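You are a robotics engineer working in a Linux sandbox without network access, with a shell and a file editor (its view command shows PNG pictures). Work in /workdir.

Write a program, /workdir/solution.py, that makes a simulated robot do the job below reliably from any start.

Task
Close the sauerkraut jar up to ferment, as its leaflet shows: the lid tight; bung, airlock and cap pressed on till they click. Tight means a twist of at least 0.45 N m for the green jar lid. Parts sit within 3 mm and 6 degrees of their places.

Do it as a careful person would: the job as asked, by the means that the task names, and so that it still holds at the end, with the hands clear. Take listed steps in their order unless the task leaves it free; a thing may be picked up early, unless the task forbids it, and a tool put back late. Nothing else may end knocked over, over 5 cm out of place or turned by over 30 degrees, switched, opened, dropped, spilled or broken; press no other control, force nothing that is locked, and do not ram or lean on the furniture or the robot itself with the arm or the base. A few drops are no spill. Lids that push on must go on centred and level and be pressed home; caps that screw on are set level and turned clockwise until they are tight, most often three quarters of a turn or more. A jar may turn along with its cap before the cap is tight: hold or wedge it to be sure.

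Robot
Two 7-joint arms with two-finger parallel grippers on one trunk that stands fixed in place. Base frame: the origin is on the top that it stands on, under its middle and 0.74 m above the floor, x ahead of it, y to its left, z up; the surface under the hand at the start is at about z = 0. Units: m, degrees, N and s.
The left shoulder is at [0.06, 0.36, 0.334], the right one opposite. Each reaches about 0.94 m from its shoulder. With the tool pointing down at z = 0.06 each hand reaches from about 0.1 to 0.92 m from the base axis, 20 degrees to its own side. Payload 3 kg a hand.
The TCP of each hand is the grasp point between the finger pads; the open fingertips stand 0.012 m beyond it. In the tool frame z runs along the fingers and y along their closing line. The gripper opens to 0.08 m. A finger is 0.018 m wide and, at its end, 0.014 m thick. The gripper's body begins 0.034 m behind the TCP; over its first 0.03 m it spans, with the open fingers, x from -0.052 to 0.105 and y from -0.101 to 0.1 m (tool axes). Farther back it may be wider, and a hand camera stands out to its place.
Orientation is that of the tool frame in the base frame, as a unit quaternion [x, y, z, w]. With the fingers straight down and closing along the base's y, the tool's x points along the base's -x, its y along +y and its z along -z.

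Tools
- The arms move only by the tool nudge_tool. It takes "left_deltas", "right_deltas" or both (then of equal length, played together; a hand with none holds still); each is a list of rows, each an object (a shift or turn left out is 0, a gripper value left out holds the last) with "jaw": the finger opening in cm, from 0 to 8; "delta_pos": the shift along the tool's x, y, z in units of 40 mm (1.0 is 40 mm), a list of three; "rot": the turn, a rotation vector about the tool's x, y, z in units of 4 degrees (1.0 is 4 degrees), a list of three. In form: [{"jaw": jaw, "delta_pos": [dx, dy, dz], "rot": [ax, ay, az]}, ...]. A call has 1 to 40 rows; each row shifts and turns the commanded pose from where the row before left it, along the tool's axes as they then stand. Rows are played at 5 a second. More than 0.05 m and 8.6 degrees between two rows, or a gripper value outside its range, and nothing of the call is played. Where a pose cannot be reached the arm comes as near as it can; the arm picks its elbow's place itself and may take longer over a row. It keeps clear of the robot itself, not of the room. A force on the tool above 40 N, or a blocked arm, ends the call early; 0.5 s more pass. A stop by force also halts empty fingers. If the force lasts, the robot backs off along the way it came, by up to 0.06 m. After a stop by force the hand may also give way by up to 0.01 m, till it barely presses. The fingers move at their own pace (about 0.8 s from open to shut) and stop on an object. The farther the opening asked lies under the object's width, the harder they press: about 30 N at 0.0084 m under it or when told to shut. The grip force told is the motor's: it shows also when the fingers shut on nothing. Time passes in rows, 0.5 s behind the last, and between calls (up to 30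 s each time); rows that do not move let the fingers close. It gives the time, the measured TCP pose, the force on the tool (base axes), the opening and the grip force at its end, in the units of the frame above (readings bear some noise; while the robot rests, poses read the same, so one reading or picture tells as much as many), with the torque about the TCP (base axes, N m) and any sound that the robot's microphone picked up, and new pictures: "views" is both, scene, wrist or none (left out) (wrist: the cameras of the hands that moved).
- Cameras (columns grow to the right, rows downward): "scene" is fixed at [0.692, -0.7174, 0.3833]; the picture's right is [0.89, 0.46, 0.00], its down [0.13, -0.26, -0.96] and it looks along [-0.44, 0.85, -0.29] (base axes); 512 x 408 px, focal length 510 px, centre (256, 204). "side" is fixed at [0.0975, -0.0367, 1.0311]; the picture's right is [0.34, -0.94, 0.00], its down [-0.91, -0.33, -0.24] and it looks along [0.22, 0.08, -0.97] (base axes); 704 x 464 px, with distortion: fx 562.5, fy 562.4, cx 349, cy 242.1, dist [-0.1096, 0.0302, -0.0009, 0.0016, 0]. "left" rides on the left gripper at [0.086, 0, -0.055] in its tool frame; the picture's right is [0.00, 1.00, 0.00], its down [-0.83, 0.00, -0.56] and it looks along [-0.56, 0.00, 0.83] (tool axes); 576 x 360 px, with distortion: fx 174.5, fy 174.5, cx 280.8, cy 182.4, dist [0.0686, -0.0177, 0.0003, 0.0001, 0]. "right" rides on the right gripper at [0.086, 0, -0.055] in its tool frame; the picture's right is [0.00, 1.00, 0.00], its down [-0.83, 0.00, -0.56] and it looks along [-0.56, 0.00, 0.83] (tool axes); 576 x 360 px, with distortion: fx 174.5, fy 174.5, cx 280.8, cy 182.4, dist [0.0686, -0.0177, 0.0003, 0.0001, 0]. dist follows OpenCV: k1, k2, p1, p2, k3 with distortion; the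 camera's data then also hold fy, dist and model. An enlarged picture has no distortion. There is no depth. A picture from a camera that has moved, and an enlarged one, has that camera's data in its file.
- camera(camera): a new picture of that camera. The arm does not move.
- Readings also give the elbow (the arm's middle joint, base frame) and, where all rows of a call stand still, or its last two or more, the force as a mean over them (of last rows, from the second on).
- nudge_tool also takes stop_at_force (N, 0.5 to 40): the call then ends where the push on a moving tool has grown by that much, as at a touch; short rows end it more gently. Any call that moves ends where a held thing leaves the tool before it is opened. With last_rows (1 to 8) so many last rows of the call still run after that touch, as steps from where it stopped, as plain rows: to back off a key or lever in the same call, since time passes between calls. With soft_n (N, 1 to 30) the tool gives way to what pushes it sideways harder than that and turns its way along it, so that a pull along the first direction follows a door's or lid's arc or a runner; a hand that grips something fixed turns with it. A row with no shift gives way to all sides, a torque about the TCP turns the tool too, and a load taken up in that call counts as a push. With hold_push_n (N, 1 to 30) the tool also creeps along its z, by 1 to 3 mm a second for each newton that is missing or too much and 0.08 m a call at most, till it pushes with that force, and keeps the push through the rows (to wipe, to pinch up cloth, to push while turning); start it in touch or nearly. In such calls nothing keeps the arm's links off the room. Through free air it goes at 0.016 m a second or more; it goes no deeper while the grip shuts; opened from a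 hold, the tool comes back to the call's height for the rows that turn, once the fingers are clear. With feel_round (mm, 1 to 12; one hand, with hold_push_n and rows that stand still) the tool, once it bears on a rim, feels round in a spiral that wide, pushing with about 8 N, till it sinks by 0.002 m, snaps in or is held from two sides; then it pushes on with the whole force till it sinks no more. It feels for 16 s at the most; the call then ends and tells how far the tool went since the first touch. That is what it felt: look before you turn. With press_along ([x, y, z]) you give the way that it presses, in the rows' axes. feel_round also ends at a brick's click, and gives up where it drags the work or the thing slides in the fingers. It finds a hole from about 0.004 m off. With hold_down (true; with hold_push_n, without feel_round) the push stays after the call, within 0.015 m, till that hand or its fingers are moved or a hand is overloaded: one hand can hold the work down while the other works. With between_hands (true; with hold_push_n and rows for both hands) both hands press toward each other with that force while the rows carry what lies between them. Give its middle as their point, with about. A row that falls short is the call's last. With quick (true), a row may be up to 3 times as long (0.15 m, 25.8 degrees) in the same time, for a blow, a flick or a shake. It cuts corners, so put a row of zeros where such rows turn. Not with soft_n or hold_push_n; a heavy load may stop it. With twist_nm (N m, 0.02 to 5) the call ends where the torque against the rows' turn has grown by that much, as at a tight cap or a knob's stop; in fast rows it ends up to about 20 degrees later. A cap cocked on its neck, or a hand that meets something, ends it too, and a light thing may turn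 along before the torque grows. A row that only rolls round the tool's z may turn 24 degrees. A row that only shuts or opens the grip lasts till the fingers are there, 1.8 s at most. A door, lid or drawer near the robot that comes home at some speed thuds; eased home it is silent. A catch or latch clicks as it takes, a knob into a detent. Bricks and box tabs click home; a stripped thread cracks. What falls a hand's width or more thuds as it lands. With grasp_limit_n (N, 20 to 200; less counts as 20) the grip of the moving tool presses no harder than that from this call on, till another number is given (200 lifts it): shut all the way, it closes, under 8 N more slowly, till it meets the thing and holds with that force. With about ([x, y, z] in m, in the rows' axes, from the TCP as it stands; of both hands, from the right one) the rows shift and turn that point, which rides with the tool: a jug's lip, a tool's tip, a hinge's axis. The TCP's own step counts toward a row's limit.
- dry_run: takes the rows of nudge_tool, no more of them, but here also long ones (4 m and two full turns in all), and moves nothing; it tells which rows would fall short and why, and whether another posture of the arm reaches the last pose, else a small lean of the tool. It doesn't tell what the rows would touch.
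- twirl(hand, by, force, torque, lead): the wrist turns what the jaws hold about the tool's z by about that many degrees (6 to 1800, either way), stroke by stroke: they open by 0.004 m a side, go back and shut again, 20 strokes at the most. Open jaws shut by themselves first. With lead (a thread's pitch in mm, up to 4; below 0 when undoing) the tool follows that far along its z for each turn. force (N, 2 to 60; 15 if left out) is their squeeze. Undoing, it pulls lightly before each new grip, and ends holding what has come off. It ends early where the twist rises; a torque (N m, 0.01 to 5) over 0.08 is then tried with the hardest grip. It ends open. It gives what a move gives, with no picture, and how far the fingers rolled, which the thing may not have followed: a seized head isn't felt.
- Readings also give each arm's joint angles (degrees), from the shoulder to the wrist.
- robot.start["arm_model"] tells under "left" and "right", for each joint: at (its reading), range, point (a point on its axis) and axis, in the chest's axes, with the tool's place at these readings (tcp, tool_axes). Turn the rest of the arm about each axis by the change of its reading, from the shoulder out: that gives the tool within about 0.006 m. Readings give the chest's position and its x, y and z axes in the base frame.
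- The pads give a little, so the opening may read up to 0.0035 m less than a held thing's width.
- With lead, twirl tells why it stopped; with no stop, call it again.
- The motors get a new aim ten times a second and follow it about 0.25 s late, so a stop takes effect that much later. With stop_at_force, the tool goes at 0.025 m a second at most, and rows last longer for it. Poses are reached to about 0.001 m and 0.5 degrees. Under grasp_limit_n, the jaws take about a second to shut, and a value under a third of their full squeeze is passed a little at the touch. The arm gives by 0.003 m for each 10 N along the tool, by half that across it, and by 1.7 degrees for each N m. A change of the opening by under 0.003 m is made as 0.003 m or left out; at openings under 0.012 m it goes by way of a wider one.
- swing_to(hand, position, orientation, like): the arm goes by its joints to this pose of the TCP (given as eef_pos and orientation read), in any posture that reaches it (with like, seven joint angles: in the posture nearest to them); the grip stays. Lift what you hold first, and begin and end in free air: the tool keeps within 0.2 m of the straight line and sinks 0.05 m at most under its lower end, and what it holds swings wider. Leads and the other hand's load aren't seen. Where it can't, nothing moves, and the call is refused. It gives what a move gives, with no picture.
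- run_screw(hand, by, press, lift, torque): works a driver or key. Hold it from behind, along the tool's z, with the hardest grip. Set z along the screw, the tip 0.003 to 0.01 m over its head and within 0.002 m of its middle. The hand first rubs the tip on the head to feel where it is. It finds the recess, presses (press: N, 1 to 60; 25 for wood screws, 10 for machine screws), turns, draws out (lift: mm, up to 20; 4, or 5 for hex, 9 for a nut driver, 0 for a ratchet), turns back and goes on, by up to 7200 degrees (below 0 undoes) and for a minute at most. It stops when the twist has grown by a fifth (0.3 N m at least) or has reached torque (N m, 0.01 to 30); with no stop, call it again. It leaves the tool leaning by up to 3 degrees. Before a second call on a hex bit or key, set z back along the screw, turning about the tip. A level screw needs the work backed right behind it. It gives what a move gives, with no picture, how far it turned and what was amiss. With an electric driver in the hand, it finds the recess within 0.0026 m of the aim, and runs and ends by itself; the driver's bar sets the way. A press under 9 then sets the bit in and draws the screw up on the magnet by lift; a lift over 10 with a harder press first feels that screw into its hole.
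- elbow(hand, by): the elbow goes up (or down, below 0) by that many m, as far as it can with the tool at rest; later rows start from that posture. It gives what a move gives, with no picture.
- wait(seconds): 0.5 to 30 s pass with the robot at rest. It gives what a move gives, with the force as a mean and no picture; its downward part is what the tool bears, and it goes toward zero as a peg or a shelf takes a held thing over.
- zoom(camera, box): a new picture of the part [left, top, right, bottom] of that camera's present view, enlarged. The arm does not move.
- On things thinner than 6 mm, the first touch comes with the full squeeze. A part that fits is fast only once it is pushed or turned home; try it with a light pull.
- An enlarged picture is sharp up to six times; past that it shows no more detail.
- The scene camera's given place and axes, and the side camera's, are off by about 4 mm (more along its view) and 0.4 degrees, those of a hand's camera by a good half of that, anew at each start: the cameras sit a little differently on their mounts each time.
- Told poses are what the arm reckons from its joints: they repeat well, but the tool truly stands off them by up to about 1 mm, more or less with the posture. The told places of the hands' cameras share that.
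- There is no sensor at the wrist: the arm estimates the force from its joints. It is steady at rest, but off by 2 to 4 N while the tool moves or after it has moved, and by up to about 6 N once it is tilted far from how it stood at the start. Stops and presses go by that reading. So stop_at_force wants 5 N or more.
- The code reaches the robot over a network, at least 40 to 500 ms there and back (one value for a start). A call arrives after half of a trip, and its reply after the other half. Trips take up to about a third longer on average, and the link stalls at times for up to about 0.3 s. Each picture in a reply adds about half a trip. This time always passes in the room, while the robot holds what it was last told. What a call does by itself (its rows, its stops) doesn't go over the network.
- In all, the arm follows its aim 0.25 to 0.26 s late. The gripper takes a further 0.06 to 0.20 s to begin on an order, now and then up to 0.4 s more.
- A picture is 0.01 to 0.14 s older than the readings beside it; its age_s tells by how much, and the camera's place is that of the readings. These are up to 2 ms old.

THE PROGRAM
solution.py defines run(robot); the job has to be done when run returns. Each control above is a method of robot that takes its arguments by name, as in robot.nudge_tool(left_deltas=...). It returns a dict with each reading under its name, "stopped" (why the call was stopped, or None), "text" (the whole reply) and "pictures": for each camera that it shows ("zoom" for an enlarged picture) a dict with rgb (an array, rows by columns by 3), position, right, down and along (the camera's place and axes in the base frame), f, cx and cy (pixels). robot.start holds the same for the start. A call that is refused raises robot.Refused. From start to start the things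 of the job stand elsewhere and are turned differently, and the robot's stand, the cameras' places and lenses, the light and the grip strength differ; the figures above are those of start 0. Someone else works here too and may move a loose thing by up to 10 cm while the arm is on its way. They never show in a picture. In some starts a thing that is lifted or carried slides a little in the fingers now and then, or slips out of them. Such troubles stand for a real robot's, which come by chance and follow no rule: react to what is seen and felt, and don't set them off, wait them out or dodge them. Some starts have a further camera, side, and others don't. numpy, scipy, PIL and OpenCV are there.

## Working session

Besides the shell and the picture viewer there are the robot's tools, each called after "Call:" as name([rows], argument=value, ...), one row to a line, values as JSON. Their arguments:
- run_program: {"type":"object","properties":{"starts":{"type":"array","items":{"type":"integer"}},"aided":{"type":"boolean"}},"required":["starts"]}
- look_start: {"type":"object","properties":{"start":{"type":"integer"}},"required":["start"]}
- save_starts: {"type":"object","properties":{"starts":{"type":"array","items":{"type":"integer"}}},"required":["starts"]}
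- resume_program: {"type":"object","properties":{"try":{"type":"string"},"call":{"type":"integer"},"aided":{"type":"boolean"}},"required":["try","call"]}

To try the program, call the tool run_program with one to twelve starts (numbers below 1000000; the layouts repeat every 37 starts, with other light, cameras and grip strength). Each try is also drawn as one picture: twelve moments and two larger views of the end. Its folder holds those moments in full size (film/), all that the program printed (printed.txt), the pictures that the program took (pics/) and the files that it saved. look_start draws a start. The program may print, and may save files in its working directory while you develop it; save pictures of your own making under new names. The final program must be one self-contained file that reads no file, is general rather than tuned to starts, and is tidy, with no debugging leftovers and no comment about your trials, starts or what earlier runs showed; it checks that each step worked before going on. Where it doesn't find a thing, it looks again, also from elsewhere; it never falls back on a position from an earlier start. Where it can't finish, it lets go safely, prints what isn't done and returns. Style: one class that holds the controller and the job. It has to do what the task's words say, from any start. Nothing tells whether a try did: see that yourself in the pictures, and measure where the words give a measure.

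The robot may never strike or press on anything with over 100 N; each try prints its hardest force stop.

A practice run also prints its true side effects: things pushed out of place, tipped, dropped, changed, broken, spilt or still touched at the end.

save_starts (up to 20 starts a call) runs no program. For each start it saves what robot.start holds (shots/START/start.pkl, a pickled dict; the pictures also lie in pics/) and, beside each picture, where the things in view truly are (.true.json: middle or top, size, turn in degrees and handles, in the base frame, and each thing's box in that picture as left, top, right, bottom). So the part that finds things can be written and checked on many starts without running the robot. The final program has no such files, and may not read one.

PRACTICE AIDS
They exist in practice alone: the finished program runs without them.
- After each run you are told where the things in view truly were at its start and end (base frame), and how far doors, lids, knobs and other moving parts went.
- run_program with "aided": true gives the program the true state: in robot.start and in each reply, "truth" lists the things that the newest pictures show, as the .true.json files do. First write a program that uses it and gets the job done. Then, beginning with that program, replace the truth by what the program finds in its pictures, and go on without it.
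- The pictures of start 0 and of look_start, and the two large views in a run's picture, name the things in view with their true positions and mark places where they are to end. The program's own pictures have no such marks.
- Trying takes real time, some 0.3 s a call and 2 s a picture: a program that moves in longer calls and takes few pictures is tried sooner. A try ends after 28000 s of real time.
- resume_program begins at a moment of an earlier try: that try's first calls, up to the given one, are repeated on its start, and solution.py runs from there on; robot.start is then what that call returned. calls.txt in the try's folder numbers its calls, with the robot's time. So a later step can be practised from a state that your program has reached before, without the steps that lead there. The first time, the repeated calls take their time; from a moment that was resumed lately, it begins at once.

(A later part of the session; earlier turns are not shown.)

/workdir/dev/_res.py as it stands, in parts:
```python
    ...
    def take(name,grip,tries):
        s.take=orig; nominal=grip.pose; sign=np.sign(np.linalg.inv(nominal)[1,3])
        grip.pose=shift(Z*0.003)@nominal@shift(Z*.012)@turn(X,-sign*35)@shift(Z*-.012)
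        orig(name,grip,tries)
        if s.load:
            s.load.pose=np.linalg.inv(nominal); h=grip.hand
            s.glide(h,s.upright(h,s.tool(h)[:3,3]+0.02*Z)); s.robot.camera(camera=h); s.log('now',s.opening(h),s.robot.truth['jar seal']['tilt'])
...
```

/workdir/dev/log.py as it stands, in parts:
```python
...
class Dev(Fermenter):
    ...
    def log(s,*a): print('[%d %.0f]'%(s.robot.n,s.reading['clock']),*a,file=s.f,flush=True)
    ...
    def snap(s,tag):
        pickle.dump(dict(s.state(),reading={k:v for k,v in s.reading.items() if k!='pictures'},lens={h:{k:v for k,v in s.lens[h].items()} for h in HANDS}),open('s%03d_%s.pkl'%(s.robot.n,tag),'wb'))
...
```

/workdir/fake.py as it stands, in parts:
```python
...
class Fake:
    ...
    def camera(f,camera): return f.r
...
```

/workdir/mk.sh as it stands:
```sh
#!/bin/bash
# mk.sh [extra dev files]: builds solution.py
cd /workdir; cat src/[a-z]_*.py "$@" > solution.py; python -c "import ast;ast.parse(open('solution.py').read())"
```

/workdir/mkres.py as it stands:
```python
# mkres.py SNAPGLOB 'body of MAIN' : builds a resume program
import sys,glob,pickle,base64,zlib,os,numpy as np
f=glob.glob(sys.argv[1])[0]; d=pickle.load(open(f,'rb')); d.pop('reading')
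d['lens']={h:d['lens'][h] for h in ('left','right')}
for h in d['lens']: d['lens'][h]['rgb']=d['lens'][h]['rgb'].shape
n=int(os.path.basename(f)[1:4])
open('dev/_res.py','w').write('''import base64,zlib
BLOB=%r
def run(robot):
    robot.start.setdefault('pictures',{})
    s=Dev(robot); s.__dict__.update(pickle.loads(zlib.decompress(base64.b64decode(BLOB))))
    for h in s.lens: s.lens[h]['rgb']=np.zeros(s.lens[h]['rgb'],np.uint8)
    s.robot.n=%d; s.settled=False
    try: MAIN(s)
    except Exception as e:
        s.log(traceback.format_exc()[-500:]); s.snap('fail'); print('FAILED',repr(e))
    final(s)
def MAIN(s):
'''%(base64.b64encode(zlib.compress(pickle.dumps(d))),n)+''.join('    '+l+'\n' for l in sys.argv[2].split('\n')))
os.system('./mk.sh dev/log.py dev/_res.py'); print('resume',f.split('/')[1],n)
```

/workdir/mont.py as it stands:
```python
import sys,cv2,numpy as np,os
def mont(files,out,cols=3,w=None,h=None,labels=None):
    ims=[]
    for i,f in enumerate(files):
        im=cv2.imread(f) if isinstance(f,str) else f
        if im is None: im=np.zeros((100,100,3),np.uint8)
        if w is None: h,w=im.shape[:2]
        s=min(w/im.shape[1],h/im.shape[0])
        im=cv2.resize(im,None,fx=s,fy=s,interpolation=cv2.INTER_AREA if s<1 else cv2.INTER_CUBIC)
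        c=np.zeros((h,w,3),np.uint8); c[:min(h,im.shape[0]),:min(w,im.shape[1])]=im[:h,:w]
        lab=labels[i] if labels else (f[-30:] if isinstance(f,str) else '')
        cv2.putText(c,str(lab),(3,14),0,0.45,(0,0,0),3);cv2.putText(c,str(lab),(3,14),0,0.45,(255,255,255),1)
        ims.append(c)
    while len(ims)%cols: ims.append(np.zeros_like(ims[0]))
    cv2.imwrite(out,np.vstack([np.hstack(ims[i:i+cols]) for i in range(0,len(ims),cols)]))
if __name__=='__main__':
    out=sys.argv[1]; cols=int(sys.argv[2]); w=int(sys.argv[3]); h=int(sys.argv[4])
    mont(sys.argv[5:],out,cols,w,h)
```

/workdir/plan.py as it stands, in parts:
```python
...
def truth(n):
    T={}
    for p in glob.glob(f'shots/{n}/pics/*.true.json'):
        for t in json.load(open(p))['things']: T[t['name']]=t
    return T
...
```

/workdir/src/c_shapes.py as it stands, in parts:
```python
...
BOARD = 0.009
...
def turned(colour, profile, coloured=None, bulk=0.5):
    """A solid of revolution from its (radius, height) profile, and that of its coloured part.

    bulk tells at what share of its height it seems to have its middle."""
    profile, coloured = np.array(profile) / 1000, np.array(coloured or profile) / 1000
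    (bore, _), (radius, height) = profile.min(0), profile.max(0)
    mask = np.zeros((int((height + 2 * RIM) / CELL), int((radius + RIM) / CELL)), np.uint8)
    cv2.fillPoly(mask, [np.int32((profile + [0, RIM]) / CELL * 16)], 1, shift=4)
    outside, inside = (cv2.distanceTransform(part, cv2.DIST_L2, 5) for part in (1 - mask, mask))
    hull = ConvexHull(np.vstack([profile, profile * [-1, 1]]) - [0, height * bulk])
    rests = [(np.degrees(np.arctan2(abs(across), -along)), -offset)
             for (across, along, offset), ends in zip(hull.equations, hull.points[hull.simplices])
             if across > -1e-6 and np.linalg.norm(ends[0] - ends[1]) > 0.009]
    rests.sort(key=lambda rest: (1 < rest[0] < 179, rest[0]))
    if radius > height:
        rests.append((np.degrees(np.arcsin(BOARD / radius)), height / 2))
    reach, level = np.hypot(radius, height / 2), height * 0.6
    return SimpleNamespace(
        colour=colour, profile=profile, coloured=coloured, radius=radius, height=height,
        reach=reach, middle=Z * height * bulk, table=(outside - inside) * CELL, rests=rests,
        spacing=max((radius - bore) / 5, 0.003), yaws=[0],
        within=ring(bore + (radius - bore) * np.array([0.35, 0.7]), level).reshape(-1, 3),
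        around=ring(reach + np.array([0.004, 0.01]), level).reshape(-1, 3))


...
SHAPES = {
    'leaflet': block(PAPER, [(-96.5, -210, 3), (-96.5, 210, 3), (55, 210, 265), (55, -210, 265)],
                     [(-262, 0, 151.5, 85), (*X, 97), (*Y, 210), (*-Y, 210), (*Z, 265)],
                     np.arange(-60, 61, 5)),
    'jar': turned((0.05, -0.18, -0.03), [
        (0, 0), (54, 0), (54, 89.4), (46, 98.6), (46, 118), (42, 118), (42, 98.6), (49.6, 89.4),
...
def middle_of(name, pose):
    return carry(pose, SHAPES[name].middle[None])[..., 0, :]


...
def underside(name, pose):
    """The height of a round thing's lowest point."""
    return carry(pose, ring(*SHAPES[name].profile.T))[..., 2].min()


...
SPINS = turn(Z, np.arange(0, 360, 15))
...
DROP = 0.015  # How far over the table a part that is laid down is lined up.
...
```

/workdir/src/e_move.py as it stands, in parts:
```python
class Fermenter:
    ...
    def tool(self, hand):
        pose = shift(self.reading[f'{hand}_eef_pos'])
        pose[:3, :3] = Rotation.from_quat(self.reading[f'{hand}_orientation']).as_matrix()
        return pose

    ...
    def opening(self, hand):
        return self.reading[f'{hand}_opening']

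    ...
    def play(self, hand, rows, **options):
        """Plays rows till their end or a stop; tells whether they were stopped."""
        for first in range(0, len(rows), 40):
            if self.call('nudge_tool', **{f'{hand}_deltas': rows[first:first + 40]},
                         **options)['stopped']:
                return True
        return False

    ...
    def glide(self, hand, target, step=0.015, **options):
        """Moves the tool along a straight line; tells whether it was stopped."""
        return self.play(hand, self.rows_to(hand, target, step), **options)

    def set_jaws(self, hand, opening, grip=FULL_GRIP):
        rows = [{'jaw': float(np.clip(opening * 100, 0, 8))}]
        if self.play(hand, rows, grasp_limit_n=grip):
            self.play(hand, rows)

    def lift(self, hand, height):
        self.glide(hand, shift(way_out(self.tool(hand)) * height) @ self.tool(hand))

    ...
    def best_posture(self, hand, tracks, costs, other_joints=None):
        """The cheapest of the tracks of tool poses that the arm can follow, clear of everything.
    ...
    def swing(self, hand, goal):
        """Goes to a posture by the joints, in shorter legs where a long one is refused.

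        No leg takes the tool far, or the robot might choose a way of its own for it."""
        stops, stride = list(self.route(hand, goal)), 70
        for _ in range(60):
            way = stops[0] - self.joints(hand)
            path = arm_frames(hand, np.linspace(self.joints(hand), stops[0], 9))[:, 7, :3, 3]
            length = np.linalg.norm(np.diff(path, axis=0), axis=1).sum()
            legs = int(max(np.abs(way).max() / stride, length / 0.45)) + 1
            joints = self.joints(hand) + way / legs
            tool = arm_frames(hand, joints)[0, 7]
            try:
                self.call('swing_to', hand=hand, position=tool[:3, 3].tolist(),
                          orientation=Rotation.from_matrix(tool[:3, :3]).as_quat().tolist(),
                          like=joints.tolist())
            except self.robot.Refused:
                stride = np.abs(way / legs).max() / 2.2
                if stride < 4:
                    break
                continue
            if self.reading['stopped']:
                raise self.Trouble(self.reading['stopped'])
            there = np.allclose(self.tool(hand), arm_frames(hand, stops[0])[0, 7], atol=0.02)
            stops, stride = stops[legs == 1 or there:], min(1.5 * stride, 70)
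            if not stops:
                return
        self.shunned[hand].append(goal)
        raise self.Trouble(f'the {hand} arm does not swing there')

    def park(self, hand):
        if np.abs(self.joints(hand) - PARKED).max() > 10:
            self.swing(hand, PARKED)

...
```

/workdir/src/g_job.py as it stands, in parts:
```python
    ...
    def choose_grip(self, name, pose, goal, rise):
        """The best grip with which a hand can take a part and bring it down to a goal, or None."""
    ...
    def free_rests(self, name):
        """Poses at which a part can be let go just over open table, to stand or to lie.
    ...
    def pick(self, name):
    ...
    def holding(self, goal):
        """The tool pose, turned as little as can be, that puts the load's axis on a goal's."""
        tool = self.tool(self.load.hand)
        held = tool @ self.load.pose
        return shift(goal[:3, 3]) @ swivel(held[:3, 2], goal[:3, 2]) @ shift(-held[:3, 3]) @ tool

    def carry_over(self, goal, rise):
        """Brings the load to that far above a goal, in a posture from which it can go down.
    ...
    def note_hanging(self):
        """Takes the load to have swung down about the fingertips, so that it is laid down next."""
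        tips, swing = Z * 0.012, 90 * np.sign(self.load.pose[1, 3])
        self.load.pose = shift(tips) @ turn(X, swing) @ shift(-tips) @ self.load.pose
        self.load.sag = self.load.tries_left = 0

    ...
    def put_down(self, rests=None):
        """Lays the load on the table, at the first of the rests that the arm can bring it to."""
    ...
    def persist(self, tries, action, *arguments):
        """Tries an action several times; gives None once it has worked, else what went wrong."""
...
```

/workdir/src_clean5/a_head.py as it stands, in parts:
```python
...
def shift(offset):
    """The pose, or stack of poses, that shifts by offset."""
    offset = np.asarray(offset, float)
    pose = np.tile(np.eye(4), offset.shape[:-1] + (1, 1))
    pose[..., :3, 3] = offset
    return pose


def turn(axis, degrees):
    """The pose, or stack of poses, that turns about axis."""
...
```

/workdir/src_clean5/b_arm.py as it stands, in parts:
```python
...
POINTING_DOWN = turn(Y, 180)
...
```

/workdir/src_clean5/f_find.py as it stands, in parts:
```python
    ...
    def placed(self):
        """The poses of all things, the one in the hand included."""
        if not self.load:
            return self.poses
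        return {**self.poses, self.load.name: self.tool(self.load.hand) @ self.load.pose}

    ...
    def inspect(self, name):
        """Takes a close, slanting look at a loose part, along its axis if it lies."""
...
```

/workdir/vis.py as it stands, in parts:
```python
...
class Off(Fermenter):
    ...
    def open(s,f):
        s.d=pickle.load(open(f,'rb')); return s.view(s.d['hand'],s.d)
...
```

```bash
cd /workdir && python - <<'E'
def sub(p,a,b):
    s=open(p).read(); assert s.count(a)==1,(p,a,s.count(a)); open(p,'w').write(s.replace(a,b))
sub('src/c_shapes.py',"""        rests.append((np.degrees(np.arcsin(BOARD / radius)), height / 2))
""","""        rests.append((np.degrees(np.arcsin(BOARD / radius)), height / 2))
    if bore > height:
        rests.append((90, radius))
""")
E
cat > stand.sh <<'E'
#!/bin/bash
# stand.sh RUN_startN tilt 'rest of MAIN' : stands the seal on its edge first
cd /workdir; python mkres.py "runs/$1/s*_add_seal.pkl" "s.inspect('seal'); spot=middle_of('seal',next(s.free_rests('seal')))
plans=[]
for p in shift(spot)@SPINS[::3]@turn(Y,$2)@shift(-SHAPES['seal'].middle):
    rest=shift(Z*(DROP-underside('seal',p)))@p; g=s.choose_grip('seal',s.poses['seal'],rest,0.05)
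    if g: plans.append((g.cost,g,rest))
_,g,rest=min(plans,key=lambda p:p[0]); s.take('seal',g,0); h=g.hand; s.load.sag=0
s.carry_over(rest,0.05); s.glide(h,shift(Z*-(DROP+.0005))@s.holding(rest),0.002,stop_at_force=6)
s.poses['seal']=s.placed()['seal']; s.load=None; s.set_jaws(h,0.02); s.glide(h,s.tool(h)@shift(Z*-0.05),0.004); s.lift(h,0.08); s.set_jaws(h,0.08)
s.robot.camera(camera='scene'); s.log('* stood',s.robot.truth['jar seal']); s.snap('stood')
$3"
E
chmod +x stand.sh; ./stand.sh 134_start142 90 "print(s.persist(12,s.add,'seal'),s.troubles)"
```

```text
resume 134_start142 97
```

Call:
resume_program(try="134_start142", call=97, aided=true)

```text
start 142: the program ran to its end; ended at 306 s after 76 calls; force stops 0; side effects: none; picture: runs/145_start142/film.png
truly, at the start (base frame, m): sauerkraut jar middle [0.286, 0.112, 0.059], turned -82.0 degrees; cabbage guard middle [0.238, 0.432, 0.027], turned -64.0 degrees; stoneware weight middle [0.27, 0.324, 0.024], turned -81.0 degrees; jar seal middle [0.362, 0.462, 0.015], turned -97.0 degrees; airlock bell middle [0.402, -0.211, 0.01], turned -147.0 degrees; green jar lid middle [0.397, 0.302, 0.028], turned 7.0 degrees; rubber bung middle [0.32, -0.1, 0.022], turned -121.0 degrees; airlock body middle [0.309, 0.041, 0.018], turned -114.0 degrees; airlock cap middle [0.361, -0.024, 0.013], turned 134.0 degrees; fermenting jar leaflet middle [0.578, 0.079, 0.133], turned -89.0 degrees; jar parts board middle [0.306, 0.344, 0.005], turned -84.0 degrees; airlock board middle [0.32, -0.109, 0.017], turned -96.0 degrees
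truly, at the end (base frame, m): sauerkraut jar middle [0.286, 0.112, 0.059], turned -82.0 degrees; cabbage guard middle [0.287, 0.111, 0.097], turned -101.0 degrees; stoneware weight middle [0.287, 0.112, 0.098], turned -78.0 degrees; jar seal middle [0.287, 0.112, 0.117], turned 1.0 degrees; airlock bell middle [0.402, -0.211, 0.01], turned -147.0 degrees; green jar lid middle [0.397, 0.302, 0.028], turned 7.0 degrees; rubber bung middle [0.32, -0.1, 0.022], turned -121.0 degrees; airlock body middle [0.309, 0.041, 0.018], turned -114.0 degrees; airlock cap middle [0.361, -0.024, 0.013], turned 134.0 degrees; airlock board middle [0.32, -0.109, 0.017], turned -96.0 degrees; jar parts board middle [0.306, 0.344, 0.005], turned -84.0 degrees; fermenting jar leaflet middle [0.578, 0.079, 0.133], turned -89.0 degrees
None []
```

```bash
cd /workdir && ./lg 145 220
```

```text
/workdir/runs/145_start142
[100 169] v0 inspect seal OK sup 0.95 fill 0.50 at [363.1 460.7  15.9] tilt 0.1 err [ 1.1 -1.3  0.9] 0 0.6s
[100 169] take seal left tcp [22.1 35.2 16. ] tilt 0 open 0.0205 [  13.     0.8  -29.4  163.2    1.6   16.2 -104. ]
[103 178] v1 take seal OK sup 0.95 fill 0.47 at [363.1 461.1  15.8] tilt 0.0 err [ 1.1 -0.9  0.8] 0 0.1s
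[107 187]   shut 0.0076 31.0
[108 189] held 0.0076 30.4
[113 204] !! MOVED seal [0.518, 0.46, 0.046] 90 -> [0.514, 0.447, 0.044] 74
[114 206] !! MOVED seal [0.514, 0.447, 0.044] 74 -> [0.516, 0.408, 0.006] 0
[117 213] * stood {'name': 'jar seal', 'centre': [0.516, 0.408, 0.006], 'size': [0.092, 0.092, 0.012], 'yaw': 103.0, 'tilt': 0, 'foot_top_z': [0.0, 0.012]}
[117 213] === add seal
[121 220] v2 inspect seal NO sup 0.30 fill -0.35 at [507.4 450.4  46.2] tilt 91.2 err [-8.6 42.4 40.2] 0 0.6s
[130 234] v5 inspect seal OK sup 0.88 fill 0.46 at [517.4 407.8   6.8] tilt 0.2 err [ 1.4 -0.2  0.8] 0 0.6s
[130 234] take seal left tcp [-34.8 -22.7  16. ] tilt 0 open 0.0205 [  5.4  15.6 -14.7 142.7  10.7  22.5 -26. ]
[133 239] v6 take seal OK sup 0.93 fill 0.35 at [517.5 407.8   7. ] tilt 0.2 err [ 1.5 -0.2  1. ] 0 0.1s
[137 248]   shut 0.0085 30.7
[138 250] held 0.0085 31.1
[142 256] v7 check_load seal OK sup 0.90 fill 0.10 at [286.5 110.1 237.1] tilt 0.6 err [-0.5 -0.9  1.1] 0 0.3s
[142 256]   in hand moved [-0.3  1.1 -0. ] [-0.  -0.5  0. ]
[145 262] v8 check_load seal OK sup 0.88 fill 0.06 at [286.  109.8 153.8] tilt 0.5 err [ 0.  -1.2  0.8] 0 0.3s
[145 262]   in hand moved [-0.5 -0.8 -0.3] [-0.   0.1 -0. ]
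[146 262] v9 check_host jar OK sup 0.77 fill -0.70 at [286.4 110.7  60.2] tilt 0.3 err [ 0.4 -1.3  1.2] 0 0.1s
[149 270]     left {'stop_at_force': 6} stopped in row 8  F F [ 2.2  1.2 -2.4] T [-0.13, 0.04, -0.05] at [325.6  96.9 130.7]
[149 270] * let go [0.8 3.1 0.4]
[155 279] v10 check_host jar OK sup 0.79 fill -0.74 at [286.3 110.8  60.1] tilt 0.3 err [ 0.3 -1.2  1.1] 0 0.1s
[156 279] v11 seen_on_seat seal OK sup 0.95 fill 0.40 at [286.6 110.5 121.5] tilt 0.7 err [-0.4 -0.5  1.5] 1 0.1s
[156 279] * off seat seal True [0.6 3.4 0.6]
[165 295] * press [-1.3  3.5 26.4] -0.4
[172 305] now guard [ 1 -1 97] t0 weight [ 1  0 98] t0 seal [  1   0 117] t0
[173 305] FINAL guard [ 1 -1 97] t0 weight [ 1  0 98] t0 seal [  1   0 117] t0 lid [111 190  28] t0 bung [  34 -212   22] t0 body [ 23 -71  18] t90 bell [ 116 -323   10] t89 cap [  75 -136   13] t19
```

```bash
cd /workdir && sed -i 's/s.set_jaws(h,0.02); s.glide/s.set_jaws(h,0.013); s.call("wait",seconds=1); s.set_jaws(h,0.02); s.glide/' stand.sh && sed -i 's/s.call("wait"/s.call('"'"'wait'"'"'/' stand.sh && ./stand.sh 134_start142 92 "print(s.persist(3,s.add,'seal'),s.troubles)"
```

```text
resume 134_start142 97
```

Call:
resume_program(try="134_start142", call=97, aided=true)

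```text
start 142: the program ran to its end; ended at 308 s after 77 calls; force stops 0; side effects: none; picture: runs/146_start142/film.png
truly, at the start (base frame, m): sauerkraut jar middle [0.286, 0.112, 0.059], turned -82.0 degrees; cabbage guard middle [0.238, 0.432, 0.027], turned -64.0 degrees; stoneware weight middle [0.27, 0.324, 0.024], turned -81.0 degrees; jar seal middle [0.362, 0.462, 0.015], turned -97.0 degrees; airlock bell middle [0.402, -0.211, 0.01], turned -147.0 degrees; green jar lid middle [0.397, 0.302, 0.028], turned 7.0 degrees; rubber bung middle [0.32, -0.1, 0.022], turned -121.0 degrees; airlock body middle [0.309, 0.041, 0.018], turned -114.0 degrees; airlock cap middle [0.361, -0.024, 0.013], turned 134.0 degrees; fermenting jar leaflet middle [0.578, 0.079, 0.133], turned -89.0 degrees; jar parts board middle [0.306, 0.344, 0.005], turned -84.0 degrees; airlock board middle [0.32, -0.109, 0.017], turned -96.0 degrees
truly, at the end (base frame, m): sauerkraut jar middle [0.286, 0.112, 0.059], turned -82.0 degrees; cabbage guard middle [0.287, 0.111, 0.097], turned -101.0 degrees; stoneware weight middle [0.287, 0.112, 0.098], turned -78.0 degrees; jar seal middle [0.287, 0.113, 0.117], turned 5.0 degrees; airlock bell middle [0.402, -0.211, 0.01], turned -147.0 degrees; green jar lid middle [0.397, 0.302, 0.028], turned 7.0 degrees; rubber bung middle [0.32, -0.1, 0.022], turned -121.0 degrees; airlock body middle [0.309, 0.041, 0.018], turned -114.0 degrees; airlock cap middle [0.361, -0.024, 0.013], turned 134.0 degrees; airlock board middle [0.32, -0.109, 0.017], turned -96.0 degrees; jar parts board middle [0.306, 0.344, 0.005], turned -84.0 degrees; fermenting jar leaflet middle [0.578, 0.079, 0.133], turned -89.0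 degrees
None []
```

```bash
cd /workdir && ./lg 146 220
```

```text
/workdir/runs/146_start142
[100 169] v0 inspect seal OK sup 0.95 fill 0.50 at [363.1 460.7  15.9] tilt 0.1 err [ 1.1 -1.3  0.9] 0 0.6s
[100 169] take seal left tcp [22.1 35.2 16. ] tilt 0 open 0.0205 [  13.     0.8  -29.4  163.2    1.6   16.2 -104. ]
[103 178] v1 take seal OK sup 0.95 fill 0.46 at [363.  461.   15.8] tilt 0.1 err [ 1.  -1.   0.8] 0 0.1s
[107 188]   shut 0.0076 30.7
[108 190] held 0.0076 30.9
[112 205]     left {'stop_at_force': 6} stopped in row 33  F F [2.9 3.1 0.2] T [-0.02, 0.08, -0.22] at [481.7 471.8  65.8]
[113 205] !! MOVED seal [0.517, 0.461, 0.046] 93 -> [0.516, 0.408, 0.006] 0
[119 217] * stood {'name': 'jar seal', 'centre': [0.516, 0.408, 0.006], 'size': [0.092, 0.092, 0.012], 'yaw': 108.0, 'tilt': 0, 'foot_top_z': [0.0, 0.012]}
[119 217] === add seal
[123 224] v2 inspect seal NO sup 0.27 fill -0.32 at [504.7 448.8  43.9] tilt 93.0 err [-11.3  40.8  37.9] 0 0.6s
[130 235] v5 inspect seal OK sup 0.89 fill 0.45 at [517.6 408.1   6.8] tilt 0.1 err [1.6 0.1 0.8] 0 0.6s
[130 235] take seal left tcp [-1.  41.6 16. ] tilt 0 open 0.0205 [ -1.3  14.5  -8.8 143.9   5.9  21.7 -14. ]
[133 240] v6 take seal OK sup 0.93 fill 0.36 at [517.6 407.9   7.3] tilt 0.2 err [ 1.6 -0.1  1.3] 0 0.1s
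[137 249]   shut 0.0083 31.1
[138 251] held 0.0083 31.4
[142 257] v7 check_load seal OK sup 0.91 fill 0.05 at [286.5 110.9 235.9] tilt 0.3 err [-0.5 -1.1  0.9] 0 0.3s
[142 257]   in hand moved [-1.   0.9  0.8] [-0.2 -0.1  0. ]
[145 264] v8 check_load seal OK sup 0.88 fill 0.11 at [285.8 109.8 152.5] tilt 0.6 err [-0.2 -1.2  0.5] 1 0.3s
[145 264]   in hand moved [-0.  -0.5  0.2] [-0.3 -0.2  0. ]
[146 264] v9 check_host jar OK sup 0.77 fill -0.73 at [286.2 110.5  60.1] tilt 0.4 err [ 0.2 -1.5  1.1] 0 0.1s
[149 271]     left {'stop_at_force': 6} stopped in row 6  F F [ 2.4  2.6 -1.2] T [-0.23, 0.1, -0.15] at [327.8 106.8 134. ]
[149 271] * let go [0.3 5.4 0.2]
[155 279] v10 check_host jar OK sup 0.81 fill -0.75 at [286.4 110.8  60. ] tilt 0.3 err [ 0.4 -1.2  1. ] 0 0.1s
[156 279] v11 seen_on_seat seal OK sup 0.96 fill 0.40 at [287.  110.8 123.1] tilt 0.4 err [ 0.  -1.2  1.1] 0 0.1s
[156 279] * off seat seal True [0.5 5.1 0.4]
[167 298] * press [-0.2  2.1 27.5] -0.3
[173 307] now guard [ 1 -1 97] t0 weight [ 1  0 98] t0 seal [  1   1 117] t0
[174 307] FINAL guard [ 1 -1 97] t0 weight [ 1  0 98] t0 seal [  1   1 117] t0 lid [111 190  28] t0 bung [  34 -212   22] t0 body [ 23 -71  18] t90 bell [ 116 -323   10] t89 cap [  75 -136   13] t19
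```

```bash
cd /workdir && cat > hang.sh <<'E'
#!/bin/bash
# hang.sh RUN_startN : hands the seal over so that it hangs by its faces
cd /workdir; python mkres.py "runs/$1/s*_add_seal.pkl" "s.pick('seal'); s.load.sag=0
P=shift([0.40,-0.0,0.30])@turn(Z,90)@turn(Y,90)@shift(-SHAPES['seal'].middle)
tools=P@SPINS@np.linalg.inv(s.load.pose)
costs=np.where(tools[:,2,3]<0.275,tools[:,2,3]*10,np.inf)
s.swing('left',s.best_posture('left',tools[:,None],costs)[2]); s.robot.camera(camera='scene')
c=np.array(s.robot.truth['jar seal']['centre']); up=s.placed()['seal'][:3,2]; s.log('ring',c,up,s.robot.truth['jar seal']['tilt'])
tcp=c+up*0.0035+Z*(0.046+0.012-0.0045)
T=shift(tcp)@turn(Z,[0,180])@POINTING_DOWN
s.set_jaws('right',0.03)
_,i,j=s.best_posture('right',(shift(Z*0.05)@T)[:,None],np.zeros(2)); s.swing('right',j); s.glide('right',T[i],0.004); s.glide('right',T[i],0.004)
s.set_jaws('right',0); held=np.linalg.inv(s.tool('right'))@s.placed()['seal']; s.load=None
s.set_jaws('left',0.018); s.glide('left',s.tool('left')@shift(Z*-0.07),0.005); s.park('left'); s.set_jaws('left',0.08)
sign=np.sign(held[1,2]); s.hand='right'
s.load=SimpleNamespace(hand='right',name='seal',pose=shift([0,sign*0.0416,0.016])@turn(X,180),width=0.0085,tries_left=3,sag=0.0832)
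s.robot.camera(camera='right'); s.log('* hangs',s.opening('right'),s.robot.truth['jar seal'],held)
print(s.persist(12,s.add,'seal'),s.troubles)"
E
chmod +x hang.sh; ./hang.sh 134_start142
```

```text
resume 134_start142 97
```

Call:
resume_program(try="134_start142", call=97, aided=true)

```text
start 142: the program ran to its end; ended at 330 s after 86 calls; force stops 0; side effects: none; picture: runs/147_start142/film.png
truly, at the start (base frame, m): sauerkraut jar middle [0.286, 0.112, 0.059], turned -82.0 degrees; cabbage guard middle [0.238, 0.432, 0.027], turned -64.0 degrees; stoneware weight middle [0.27, 0.324, 0.024], turned -81.0 degrees; jar seal middle [0.362, 0.462, 0.015], turned -97.0 degrees; airlock bell middle [0.402, -0.211, 0.01], turned -147.0 degrees; green jar lid middle [0.397, 0.302, 0.028], turned 7.0 degrees; rubber bung middle [0.32, -0.1, 0.022], turned -121.0 degrees; airlock body middle [0.309, 0.041, 0.018], turned -114.0 degrees; airlock cap middle [0.361, -0.024, 0.013], turned 134.0 degrees; fermenting jar leaflet middle [0.578, 0.079, 0.133], turned -89.0 degrees; jar parts board middle [0.306, 0.344, 0.005], turned -84.0 degrees; airlock board middle [0.32, -0.109, 0.017], turned -96.0 degrees
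truly, at the end (base frame, m): sauerkraut jar middle [0.286, 0.112, 0.059], turned -82.0 degrees; cabbage guard middle [0.287, 0.111, 0.097], turned -101.0 degrees; stoneware weight middle [0.287, 0.112, 0.098], turned -78.0 degrees; jar seal middle [0.287, 0.112, 0.117], turned -146.0 degrees; airlock bell middle [0.402, -0.211, 0.01], turned -147.0 degrees; green jar lid middle [0.397, 0.302, 0.028], turned 7.0 degrees; rubber bung middle [0.32, -0.1, 0.022], turned -121.0 degrees; airlock body middle [0.309, 0.041, 0.018], turned -114.0 degrees; airlock cap middle [0.361, -0.024, 0.013], turned 134.0 degrees; airlock board middle [0.32, -0.109, 0.017], turned -96.0 degrees; jar parts board middle [0.306, 0.344, 0.005], turned -84.0 degrees; fermenting jar leaflet middle [0.578, 0.079, 0.133], turned -89.0 degrees
None ['the seal does not sit right in the fingers']
```

```bash
cd /workdir && ./lg 147 220
```

```text
/workdir/runs/147_start142
[100 169] v0 inspect seal OK sup 0.94 fill 0.50 at [363.1 460.7  15.9] tilt 0.1 err [ 1.1 -1.3  0.9] 0 0.7s
[100 169] take seal left tcp [38.1 16.6 16. ] tilt 0 open 0.0205 [ -16.    -0.7    2.9  165.3    0.4   15.5 -134. ]
[103 175] v1 take seal OK sup 0.95 fill 0.56 at [362.6 461.4  15.9] tilt 0.1 err [ 0.6 -0.6  0.9] 0 0.1s
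[107 184]   shut 0.0085 30.7
[108 186] held 0.0085 30.5
[111 191] ring [0.4 0.  0.3] [-0.  1.  0.] 90
[118 210]   shut 0.0041 30.8
[124 222] * hangs 0.0041 {'name': 'jar seal', 'centre': [0.399, 0.0, 0.297], 'size': [0.092, 0.092, 0.012], 'yaw': 1.0, 'tilt': 90, 'foot_top_z': [0.249, 0.345]} [[ 0.7 -0.7  0.  -0. ]
 [ 0.  -0.  -1.   0. ]
 [ 0.7  0.7 -0.   0.1]
 [ 0.   0.   0.   1. ]]
[124 222] === add seal
[127 226] v2 check_load seal NO sup 0.26 fill -0.82 at [283.9 110.8 236.9] tilt 2.8 err [ 4.9 43.8 43.9] 90 0.3s
[127 226] * TROUBLE Trouble('the seal does not sit right in the fingers') 
[127 226] === add seal
[130 239] * let go [417.7 -67.7  69.6]
[131 239] !! MOVED seal [0.301, -0.306, 0.045] 70 -> [0.301, -0.327, 0.006] 0
[136 248] v3 inspect seal OK sup 0.95 fill 0.45 at [ 301.2 -325.8    6.9] tilt 0.3 err [0.2 1.2 0.9] 0 0.6s
[136 248] take seal right tcp [-16.5 -38.2  16. ] tilt 0 open 0.0205 [-31.   18.3  53.  149.3 142.5 -23.8 -74. ]
[140 256] v4 take seal OK sup 0.91 fill 0.40 at [ 300.7 -328.2    6.9] tilt 0.4 err [-0.3 -1.2  0.9] 0 0.1s
[144 266]   shut 0.0081 31.1
[145 268] held 0.0076 31.2
[150 276] v5 check_load seal OK sup 0.92 fill 0.26 at [285.6 111.4 236.5] tilt 0.9 err [0.6 0.4 1.5] 1 0.3s
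[150 276]   in hand moved [-0.5 -0.2  0.4] [-0.7 -0.3 -0. ]
[153 284] v6 check_load seal OK sup 0.94 fill 0.26 at [285.1 111.9 153.3] tilt 0.9 err [0.1 0.9 1.3] 1 0.3s
[153 284]   in hand moved [-0.1  0.2  0. ] [ 0.   0.2 -0. ]
[154 284] v7 check_host jar OK sup 0.78 fill -0.54 at [286.7 112.5  60.8] tilt 0.1 err [0.7 0.5 1.8] 0 0.1s
[157 292]     right {'stop_at_force': 6} stopped in row 9  F F [-0.3 -1.2  1.2] T [-0.05, 0.03, 0.15] at [257.6  83.5 130.7]
[157 292] * let go [0.9 2.4 0.5]
[163 300] v8 check_host jar OK sup 0.70 fill -0.61 at [286.7 112.9  60.5] tilt 0.1 err [0.7 0.9 1.5] 0 0.1s
[164 300] v9 seen_on_seat seal OK sup 0.91 fill 0.58 at [287.4 112.7 121.8] tilt 1.0 err [0.4 0.7 1.8] 1 0.1s
[164 300] * off seat seal True [0.8 3.3 1.1]
[175 319] * press [ 1.  -1.5 25.7] -0.9
[182 329] now guard [ 1 -1 97] t0 weight [ 1  0 98] t0 seal [  1   0 117] t0
[183 329] FINAL guard [ 1 -1 97] t0 weight [ 1  0 98] t0 seal [  1   0 117] t0 lid [111 190  28] t0 bung [  34 -212   22] t0 body [ 23 -71  18] t90 bell [ 116 -323   10] t89 cap [  75 -136   13] t19
```

```bash
cd /workdir && python - <<'E'
s=open('hang.sh').read()
s=s.replace("print(s.persist(12,s.add,'seal'),s.troubles)","""s.note_hanging(); spot=middle_of('seal',next(s.free_rests('seal')))
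ps=shift(spot)@turn(Z,[90,-90,75,105])@turn(Y,$2)@shift(-SHAPES['seal'].middle)
s.put_down([shift(Z*(DROP-underside('seal',p)))@p for p in ps]); s.robot.camera(camera='scene'); s.log('* stood',s.robot.truth['jar seal']); s.poses['seal']=shift(s.poses['seal'][:3,3]*[1,1,0]+[0.03,0.04,0]); s.snap('stood')
print(s.persist(4,s.add,'seal'),s.troubles)""")
open('edge.sh','w').write(s)
E
chmod +x edge.sh; ./edge.sh 134_start142 91
```

```text
resume 134_start142 97
```

Call:
resume_program(try="134_start142", call=97, aided=true)

```text
start 142: the program ran to its end; ended at 670 s after 252 calls; force stops 0; side effects: none; picture: runs/148_start142/film.png
truly, at the start (base frame, m): sauerkraut jar middle [0.286, 0.112, 0.059], turned -82.0 degrees; cabbage guard middle [0.238, 0.432, 0.027], turned -64.0 degrees; stoneware weight middle [0.27, 0.324, 0.024], turned -81.0 degrees; jar seal middle [0.362, 0.462, 0.015], turned -97.0 degrees; airlock bell middle [0.402, -0.211, 0.01], turned -147.0 degrees; green jar lid middle [0.397, 0.302, 0.028], turned 7.0 degrees; rubber bung middle [0.32, -0.1, 0.022], turned -121.0 degrees; airlock body middle [0.309, 0.041, 0.018], turned -114.0 degrees; airlock cap middle [0.361, -0.024, 0.013], turned 134.0 degrees; fermenting jar leaflet middle [0.578, 0.079, 0.133], turned -89.0 degrees; jar parts board middle [0.306, 0.344, 0.005], turned -84.0 degrees; airlock board middle [0.32, -0.109, 0.017], turned -96.0 degrees
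truly, at the end (base frame, m): sauerkraut jar middle [0.286, 0.112, 0.059], turned -82.0 degrees; cabbage guard middle [0.287, 0.111, 0.097], turned -101.0 degrees; stoneware weight middle [0.287, 0.112, 0.098], turned -78.0 degrees; jar seal middle [0.524, -0.288, 0.046], turned 0.0 degrees; airlock bell middle [0.402, -0.211, 0.01], turned -147.0 degrees; green jar lid middle [0.397, 0.302, 0.028], turned 7.0 degrees; rubber bung middle [0.32, -0.1, 0.022], turned -121.0 degrees; airlock body middle [0.309, 0.041, 0.018], turned -115.0 degrees; airlock cap middle [0.361, -0.024, 0.013], turned 134.0 degrees
the seal is nowhere to be seen ['the seal is nowhere to be seen', 'the seal is nowhere to be seen', 'the seal is nowhere to be seen', 'the seal is nowhere to be seen']
```

```bash
cd /workdir && tail -n +10 runs/148_*/log.txt | cut -c1-220
```

```text
 [ 0.5  0.9  0.   0.1]
 [ 0.   0.   0.   1. ]]
[127 233] * let go [462.3 -66.8  91.2]
[131 239] * stood {'name': 'jar seal', 'centre': [0.524, -0.288, 0.046], 'size': [0.092, 0.092, 0.012], 'yaw': 0.0, 'tilt': 90, 'foot_top_z': [-0.008, 0.1]}
[131 239] === add seal
[134 243] v2 inspect seal NO sup 0.22 fill -0.07 at [ 518.7 -250.3   43.9] tilt 91.6 err [-5.3 37.7 -2.1] 90 0.7s
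[184 342] * TROUBLE Trouble('the seal is nowhere to be seen') 
[184 342] === add seal
[189 352] v14 inspect seal NO sup 0.37 fill 0.01 at [ 529.6 -249.8   10.6] tilt 4.1 err [  5.6  38.2 -35.4] 90 0.7s
[238 449] * TROUBLE Trouble('the seal is nowhere to be seen') 
[238 449] === add seal
[243 459] v26 inspect seal NO sup 0.19 fill 0.16 at [ 545.9 -273.5   47. ] tilt 90.0 err [21.9 14.5  1. ] 90 0.7s
[292 558] * TROUBLE Trouble('the seal is nowhere to be seen') 
[292 558] === add seal
[298 569] v38 inspect seal NO sup 0.23 fill -0.19 at [ 545.  -272.1   45.2] tilt 87.3 err [21.  15.9 -0.8] 90 0.7s
[348 668] * TROUBLE Trouble('the seal is nowhere to be seen') 
[349 668] FINAL guard [ 1 -1 97] t0 weight [ 1  0 98] t0 seal [ 238 -400   46] t90 lid [111 190  28] t0 bung [  34 -212   22] t0 body [ 23 -71  18] t90 bell [ 116 -323   10] t89 cap [  75 -136   13] t19
```

```bash
cd /workdir && python - <<'E'
p='src/c_shapes.py'; s=open(p).read()
s=s.replace("""    if bore > height:
        rests.append((90, radius))
""",""); open(p,'w').write(s)
E
diff -r src src_clean5 | grep -c '^[<>]'; sed -i "s/s.persist(4,s.add/s.persist(3,s.add/" edge.sh; ./edge.sh 134_start142 115
```

```text
33
resume 134_start142 97
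```

Call:
resume_program(try="134_start142", call=97, aided=true)

```text
start 142: the program ran to its end; ended at 281 s after 53 calls; force stops 0; side effects: none; picture: runs/149_start142/film.png
truly, at the start (base frame, m): sauerkraut jar middle [0.286, 0.112, 0.059], turned -82.0 degrees; cabbage guard middle [0.238, 0.432, 0.027], turned -64.0 degrees; stoneware weight middle [0.27, 0.324, 0.024], turned -81.0 degrees; jar seal middle [0.362, 0.462, 0.015], turned -97.0 degrees; airlock bell middle [0.402, -0.211, 0.01], turned -147.0 degrees; green jar lid middle [0.397, 0.302, 0.028], turned 7.0 degrees; rubber bung middle [0.32, -0.1, 0.022], turned -121.0 degrees; airlock body middle [0.309, 0.041, 0.018], turned -114.0 degrees; airlock cap middle [0.361, -0.024, 0.013], turned 134.0 degrees; fermenting jar leaflet middle [0.578, 0.079, 0.133], turned -89.0 degrees; jar parts board middle [0.306, 0.344, 0.005], turned -84.0 degrees; airlock board middle [0.32, -0.109, 0.017], turned -96.0 degrees
truly, at the end (base frame, m): 
the seal cannot be brought to its seat ['the seal cannot be brought to its seat', 'the seal cannot be brought to its seat', 'the seal cannot be brought to its seat']
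```

```bash
cd /workdir && tail -n +12 runs/149_*/log.txt | cut -c1-220
```

```text
[127 233] * let go [461.1 -56.2 114.8]
[131 238] * stood {'name': 'jar seal', 'centre': [0.521, -0.285, 0.057], 'size': [0.092, 0.092, 0.012], 'yaw': -16.0, 'tilt': 115, 'foot_top_z': [-0.003, 0.117]}
[131 238] === add seal
[135 243] v2 inspect seal NO sup 0.40 fill -0.13 at [ 526.9 -251.2    4.1] tilt 7.3 err [  5.9  33.8 -52.9] 115 0.3s
[140 251] v4 search seal OK sup 0.74 fill 0.68 at [ 523.7 -258.1    5.7] tilt 1.4 err [  2.7  26.9 -51.3] 115 0.3s
[143 257] v5 inspect seal OK sup 0.76 fill 0.24 at [ 523.  -258.     6.8] tilt 179.7 err [  2.   27.  -50.2] 115 0.3s
[143 257] * LAY ANEW seal
[143 257] * LAY drag seal
[143 257] * TROUBLE Trouble('the seal cannot be brought to its seat') 
[143 257] === add seal
[146 266] v6 inspect seal OK sup 0.75 fill 0.31 at [ 522.7 -257.     6.9] tilt 179.5 err [  1.7  28.  -50.1] 115 0.4s
[146 266] * LAY ANEW seal
[146 266] * LAY drag seal
[146 266] * TROUBLE Trouble('the seal cannot be brought to its seat') 
[146 266] === add seal
[149 275] v7 inspect seal OK sup 0.76 fill 0.45 at [ 522.  -256.7    7. ] tilt 179.8 err [  1.   28.3 -50. ] 115 0.3s
[149 275] * LAY ANEW seal
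[149 275] * LAY drag seal
[149 275] * TROUBLE Trouble('the seal cannot be brought to its seat') 
[150 275] FINAL guard [ 1 -1 97] t0 weight [ 1  0 98] t0 seal [ 235 -397   57] t115 lid [111 190  28] t0 bung [  34 -212   22] t0 body [ 23 -71  18] t90 bell [ 116 -323   10] t89 cap [  75 -136   13] t19
```

```bash
cd /workdir && P=runs/136_start209/pics; python mont.py m.png 3 480 300 $P/118_zoom.png $P/119_zoom.png $P/137_zoom.png $P/147_zoom.png $P/148_zoom.png $P/187_zoom.png $P/228_zoom.png $P/290_zoom.png $P/329_zoom.png; sed -n 50,135p runs/136_start209/calls.txt | tr '\n' ';' | sed 's/nudge_tool/n/g; s/swing_to/SW/g'
```

```text
50 62.7 s n;51 63.6 s n;52 68.9 s n;53 70.5 s n;54 72.0 s n;55 73.5 s n;56 75.0 s SW;57 76.2 s wait;58 76.5 s zoom;59 76.8 s zoom;60 79.1 s SW;61 80.3 s wait;62 80.5 s zoom;63 85.2 s n;64 86.8 s SW;65 88.0 s wait;66 88.2 s zoom;67 89.3 s n;68 91.8 s n;69 94.3 s n;70 95.3 s n;71 97.0 s n;72 99.1 s SW;73 101.3 s SW;74 102.5 s wait;75 102.7 s zoom;76 103.2 s zoom;77 105.5 s n;78 106.4 s n;79 111.1 s n;80 112.2 s n;81 113.7 s n;82 115.0 s n;83 117.2 s SW;84 118.4 s wait;85 118.5 s zoom;86 118.9 s zoom;87 120.6 s n;88 121.9 s n;89 124.6 s n;90 126.5 s n;91 127.4 s n;92 128.9 s n;93 130.0 s n;94 131.3 s n;95 132.7 s n;96 133.8 s n;97 135.0 s wait;98 135.2 s zoom;99 135.6 s zoom;100 137.8 s SW;101 139.0 s wait;102 139.2 s zoom;103 141.3 s SW;104 142.4 s wait;105 142.6 s zoom;106 144.3 s n;107 146.8 s n;108 149.3 s n;109 150.6 s n;110 152.3 s n;111 154.3 s SW;112 155.5 s wait;113 155.7 s zoom;114 156.2 s zoom;115 158.5 s n;116 159.4 s n;117 161.6 s n;118 162.7 s n;119 164.2 s n;120 165.7 s n;121 167.0 s n;122 168.2 s wait;123 168.3 s zoom;124 168.7 s zoom;125 170.0 s n;126 172.3 s n;127 174.3 s n;128 175.4 s n;129 176.5 s n;130 177.6 s n;131 178.7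 s n;132 179.8 s n;133 180.9 s n;134 182.0 s n;135 183.1 s n;
```

View /workdir/m.png

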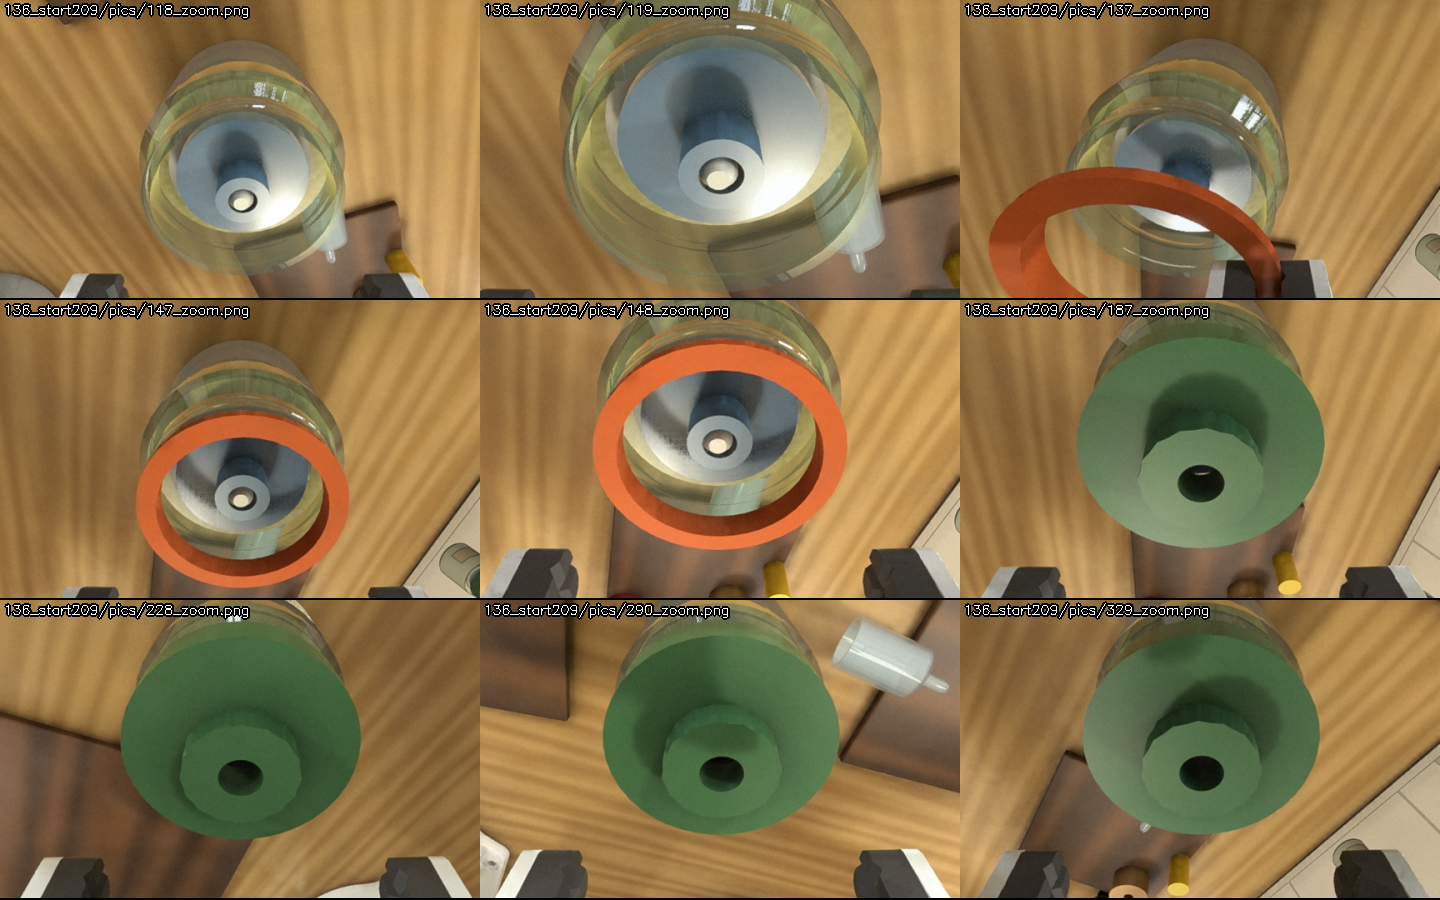

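```bash
cd /workdir && sed -n 136,330p runs/136_start209/calls.txt | awk '$4!="nudge_tool"{printf "%s %s %s; ",$1,$2,$4}'; cat > probe.py <<'E'
import numpy as np
def run(robot):
    T={t['name']:t for t in robot.camera(camera='scene')['truth']}
    j=np.array(T['sauerkraut jar']['centre'])
    print(j,T['sauerkraut jar']['yaw'],[(k,np.round((T[k]['centre']-j)*1000).tolist(),T[k]['tilt']) for k in ('cabbage guard','stoneware weight','jar seal','green jar lid') if k in T])
E
cp probe.py solution.py
```

```text
142 192.3 swing_to; 143 193.5 wait; 144 193.7 zoom; 145 196.4 swing_to; 146 197.6 wait; 147 197.8 zoom; 153 208.8 swing_to; 154 210.5 swing_to; 157 214.4 wait; 158 214.6 zoom; 159 214.9 zoom; 160 217.3 swing_to; 161 219.4 swing_to; 162 221.5 swing_to; 194 260.2 wait; 195 260.4 zoom; 196 260.7 zoom; 197 263.3 swing_to; 198 265.6 swing_to; 199 267.9 swing_to; 200 270.1 swing_to; 201 272.5 swing_to; 252 330.4 wait; 253 330.6 zoom; 254 331.0 zoom; 255 333.4 swing_to; 256 335.6 swing_to; 289 371.9 wait; 290 372.1 zoom; 291 372.4 zoom; 292 375.1 swing_to; 293 377.6 swing_to; 294 380.3 swing_to; 295 382.2 swing_to; 296 383.4 wait; 297 383.6 zoom; 298 388.7 swing_to; 299 389.9 wait; 300 390.1 zoom; 306 403.0 swing_to; 307 404.2 wait; 308 404.4 zoom; 309 405.0 zoom; 317 417.2 wait; 318 417.4 zoom; 319 417.8 zoom; 
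```

Call:
resume_program(try="136_start209", call=124, aided=true)

```text
start 209: the program ran to its end; ended at 169 s after 1 calls; force stops 0; side effects: none; picture: runs/150_start209/film.png
truly, at the start (base frame, m): sauerkraut jar middle [0.33, 0.116, 0.059], turned -6.0 degrees; cabbage guard middle [0.258, 0.435, 0.027], turned 9.0 degrees; stoneware weight middle [0.229, 0.28, 0.021], turned -77.0 degrees; jar seal middle [0.443, 0.454, 0.015], turned 6.0 degrees; airlock bell middle [0.426, -0.078, 0.027], turned -107.0 degrees; green jar lid middle [0.382, 0.283, 0.028], turned -109.0 degrees; rubber bung middle [0.384, -0.184, 0.013], turned -158.0 degrees; airlock body middle [0.367, 0.003, 0.025], turned 85.0 degrees; airlock cap middle [0.297, -0.165, 0.016], turned 99.0 degrees; jar parts board middle [0.362, 0.35, 0.005], turned -85.0 degrees; fermenting jar leaflet middle [0.638, 0.007, 0.133], turned -90.0 degrees; airlock board middle [0.355, -0.09, 0.017], turned -90.0 degrees
truly, at the end (base frame, m): sauerkraut jar middle [0.33, 0.116, 0.059], turned -6.0 degrees; cabbage guard middle [0.33, 0.117, 0.097], turned 8.0 degrees; stoneware weight middle [0.33, 0.116, 0.098], turned -32.0 degrees; jar seal middle [0.33, 0.116, 0.121], turned -60.0 degrees; airlock bell middle [0.426, -0.078, 0.027], turned -107.0 degrees; green jar lid middle [0.382, 0.283, 0.028], turned -109.0 degrees; rubber bung middle [0.384, -0.184, 0.013], turned -158.0 degrees; airlock body middle [0.367, 0.003, 0.025], turned 85.0 degrees; airlock cap middle [0.297, -0.165, 0.016], turned 99.0 degrees; airlock board middle [0.355, -0.09, 0.017], turned -90.0 degrees; jar parts board middle [0.362, 0.35, 0.005], turned -85.0 degrees; fermenting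 jar leaflet middle [0.638, 0.007, 0.133], turned -90.0 degrees
[0.33  0.116 0.059] -6.0 [('cabbage guard', [0.0, 1.0, 38.0], 0), ('stoneware weight', [0.0, 0.0, 39.0], 0), ('jar seal', [0.0, 0.0, 62.0], 0), ('green jar lid', [52.0, 167.0, -31.0], 0)]
```

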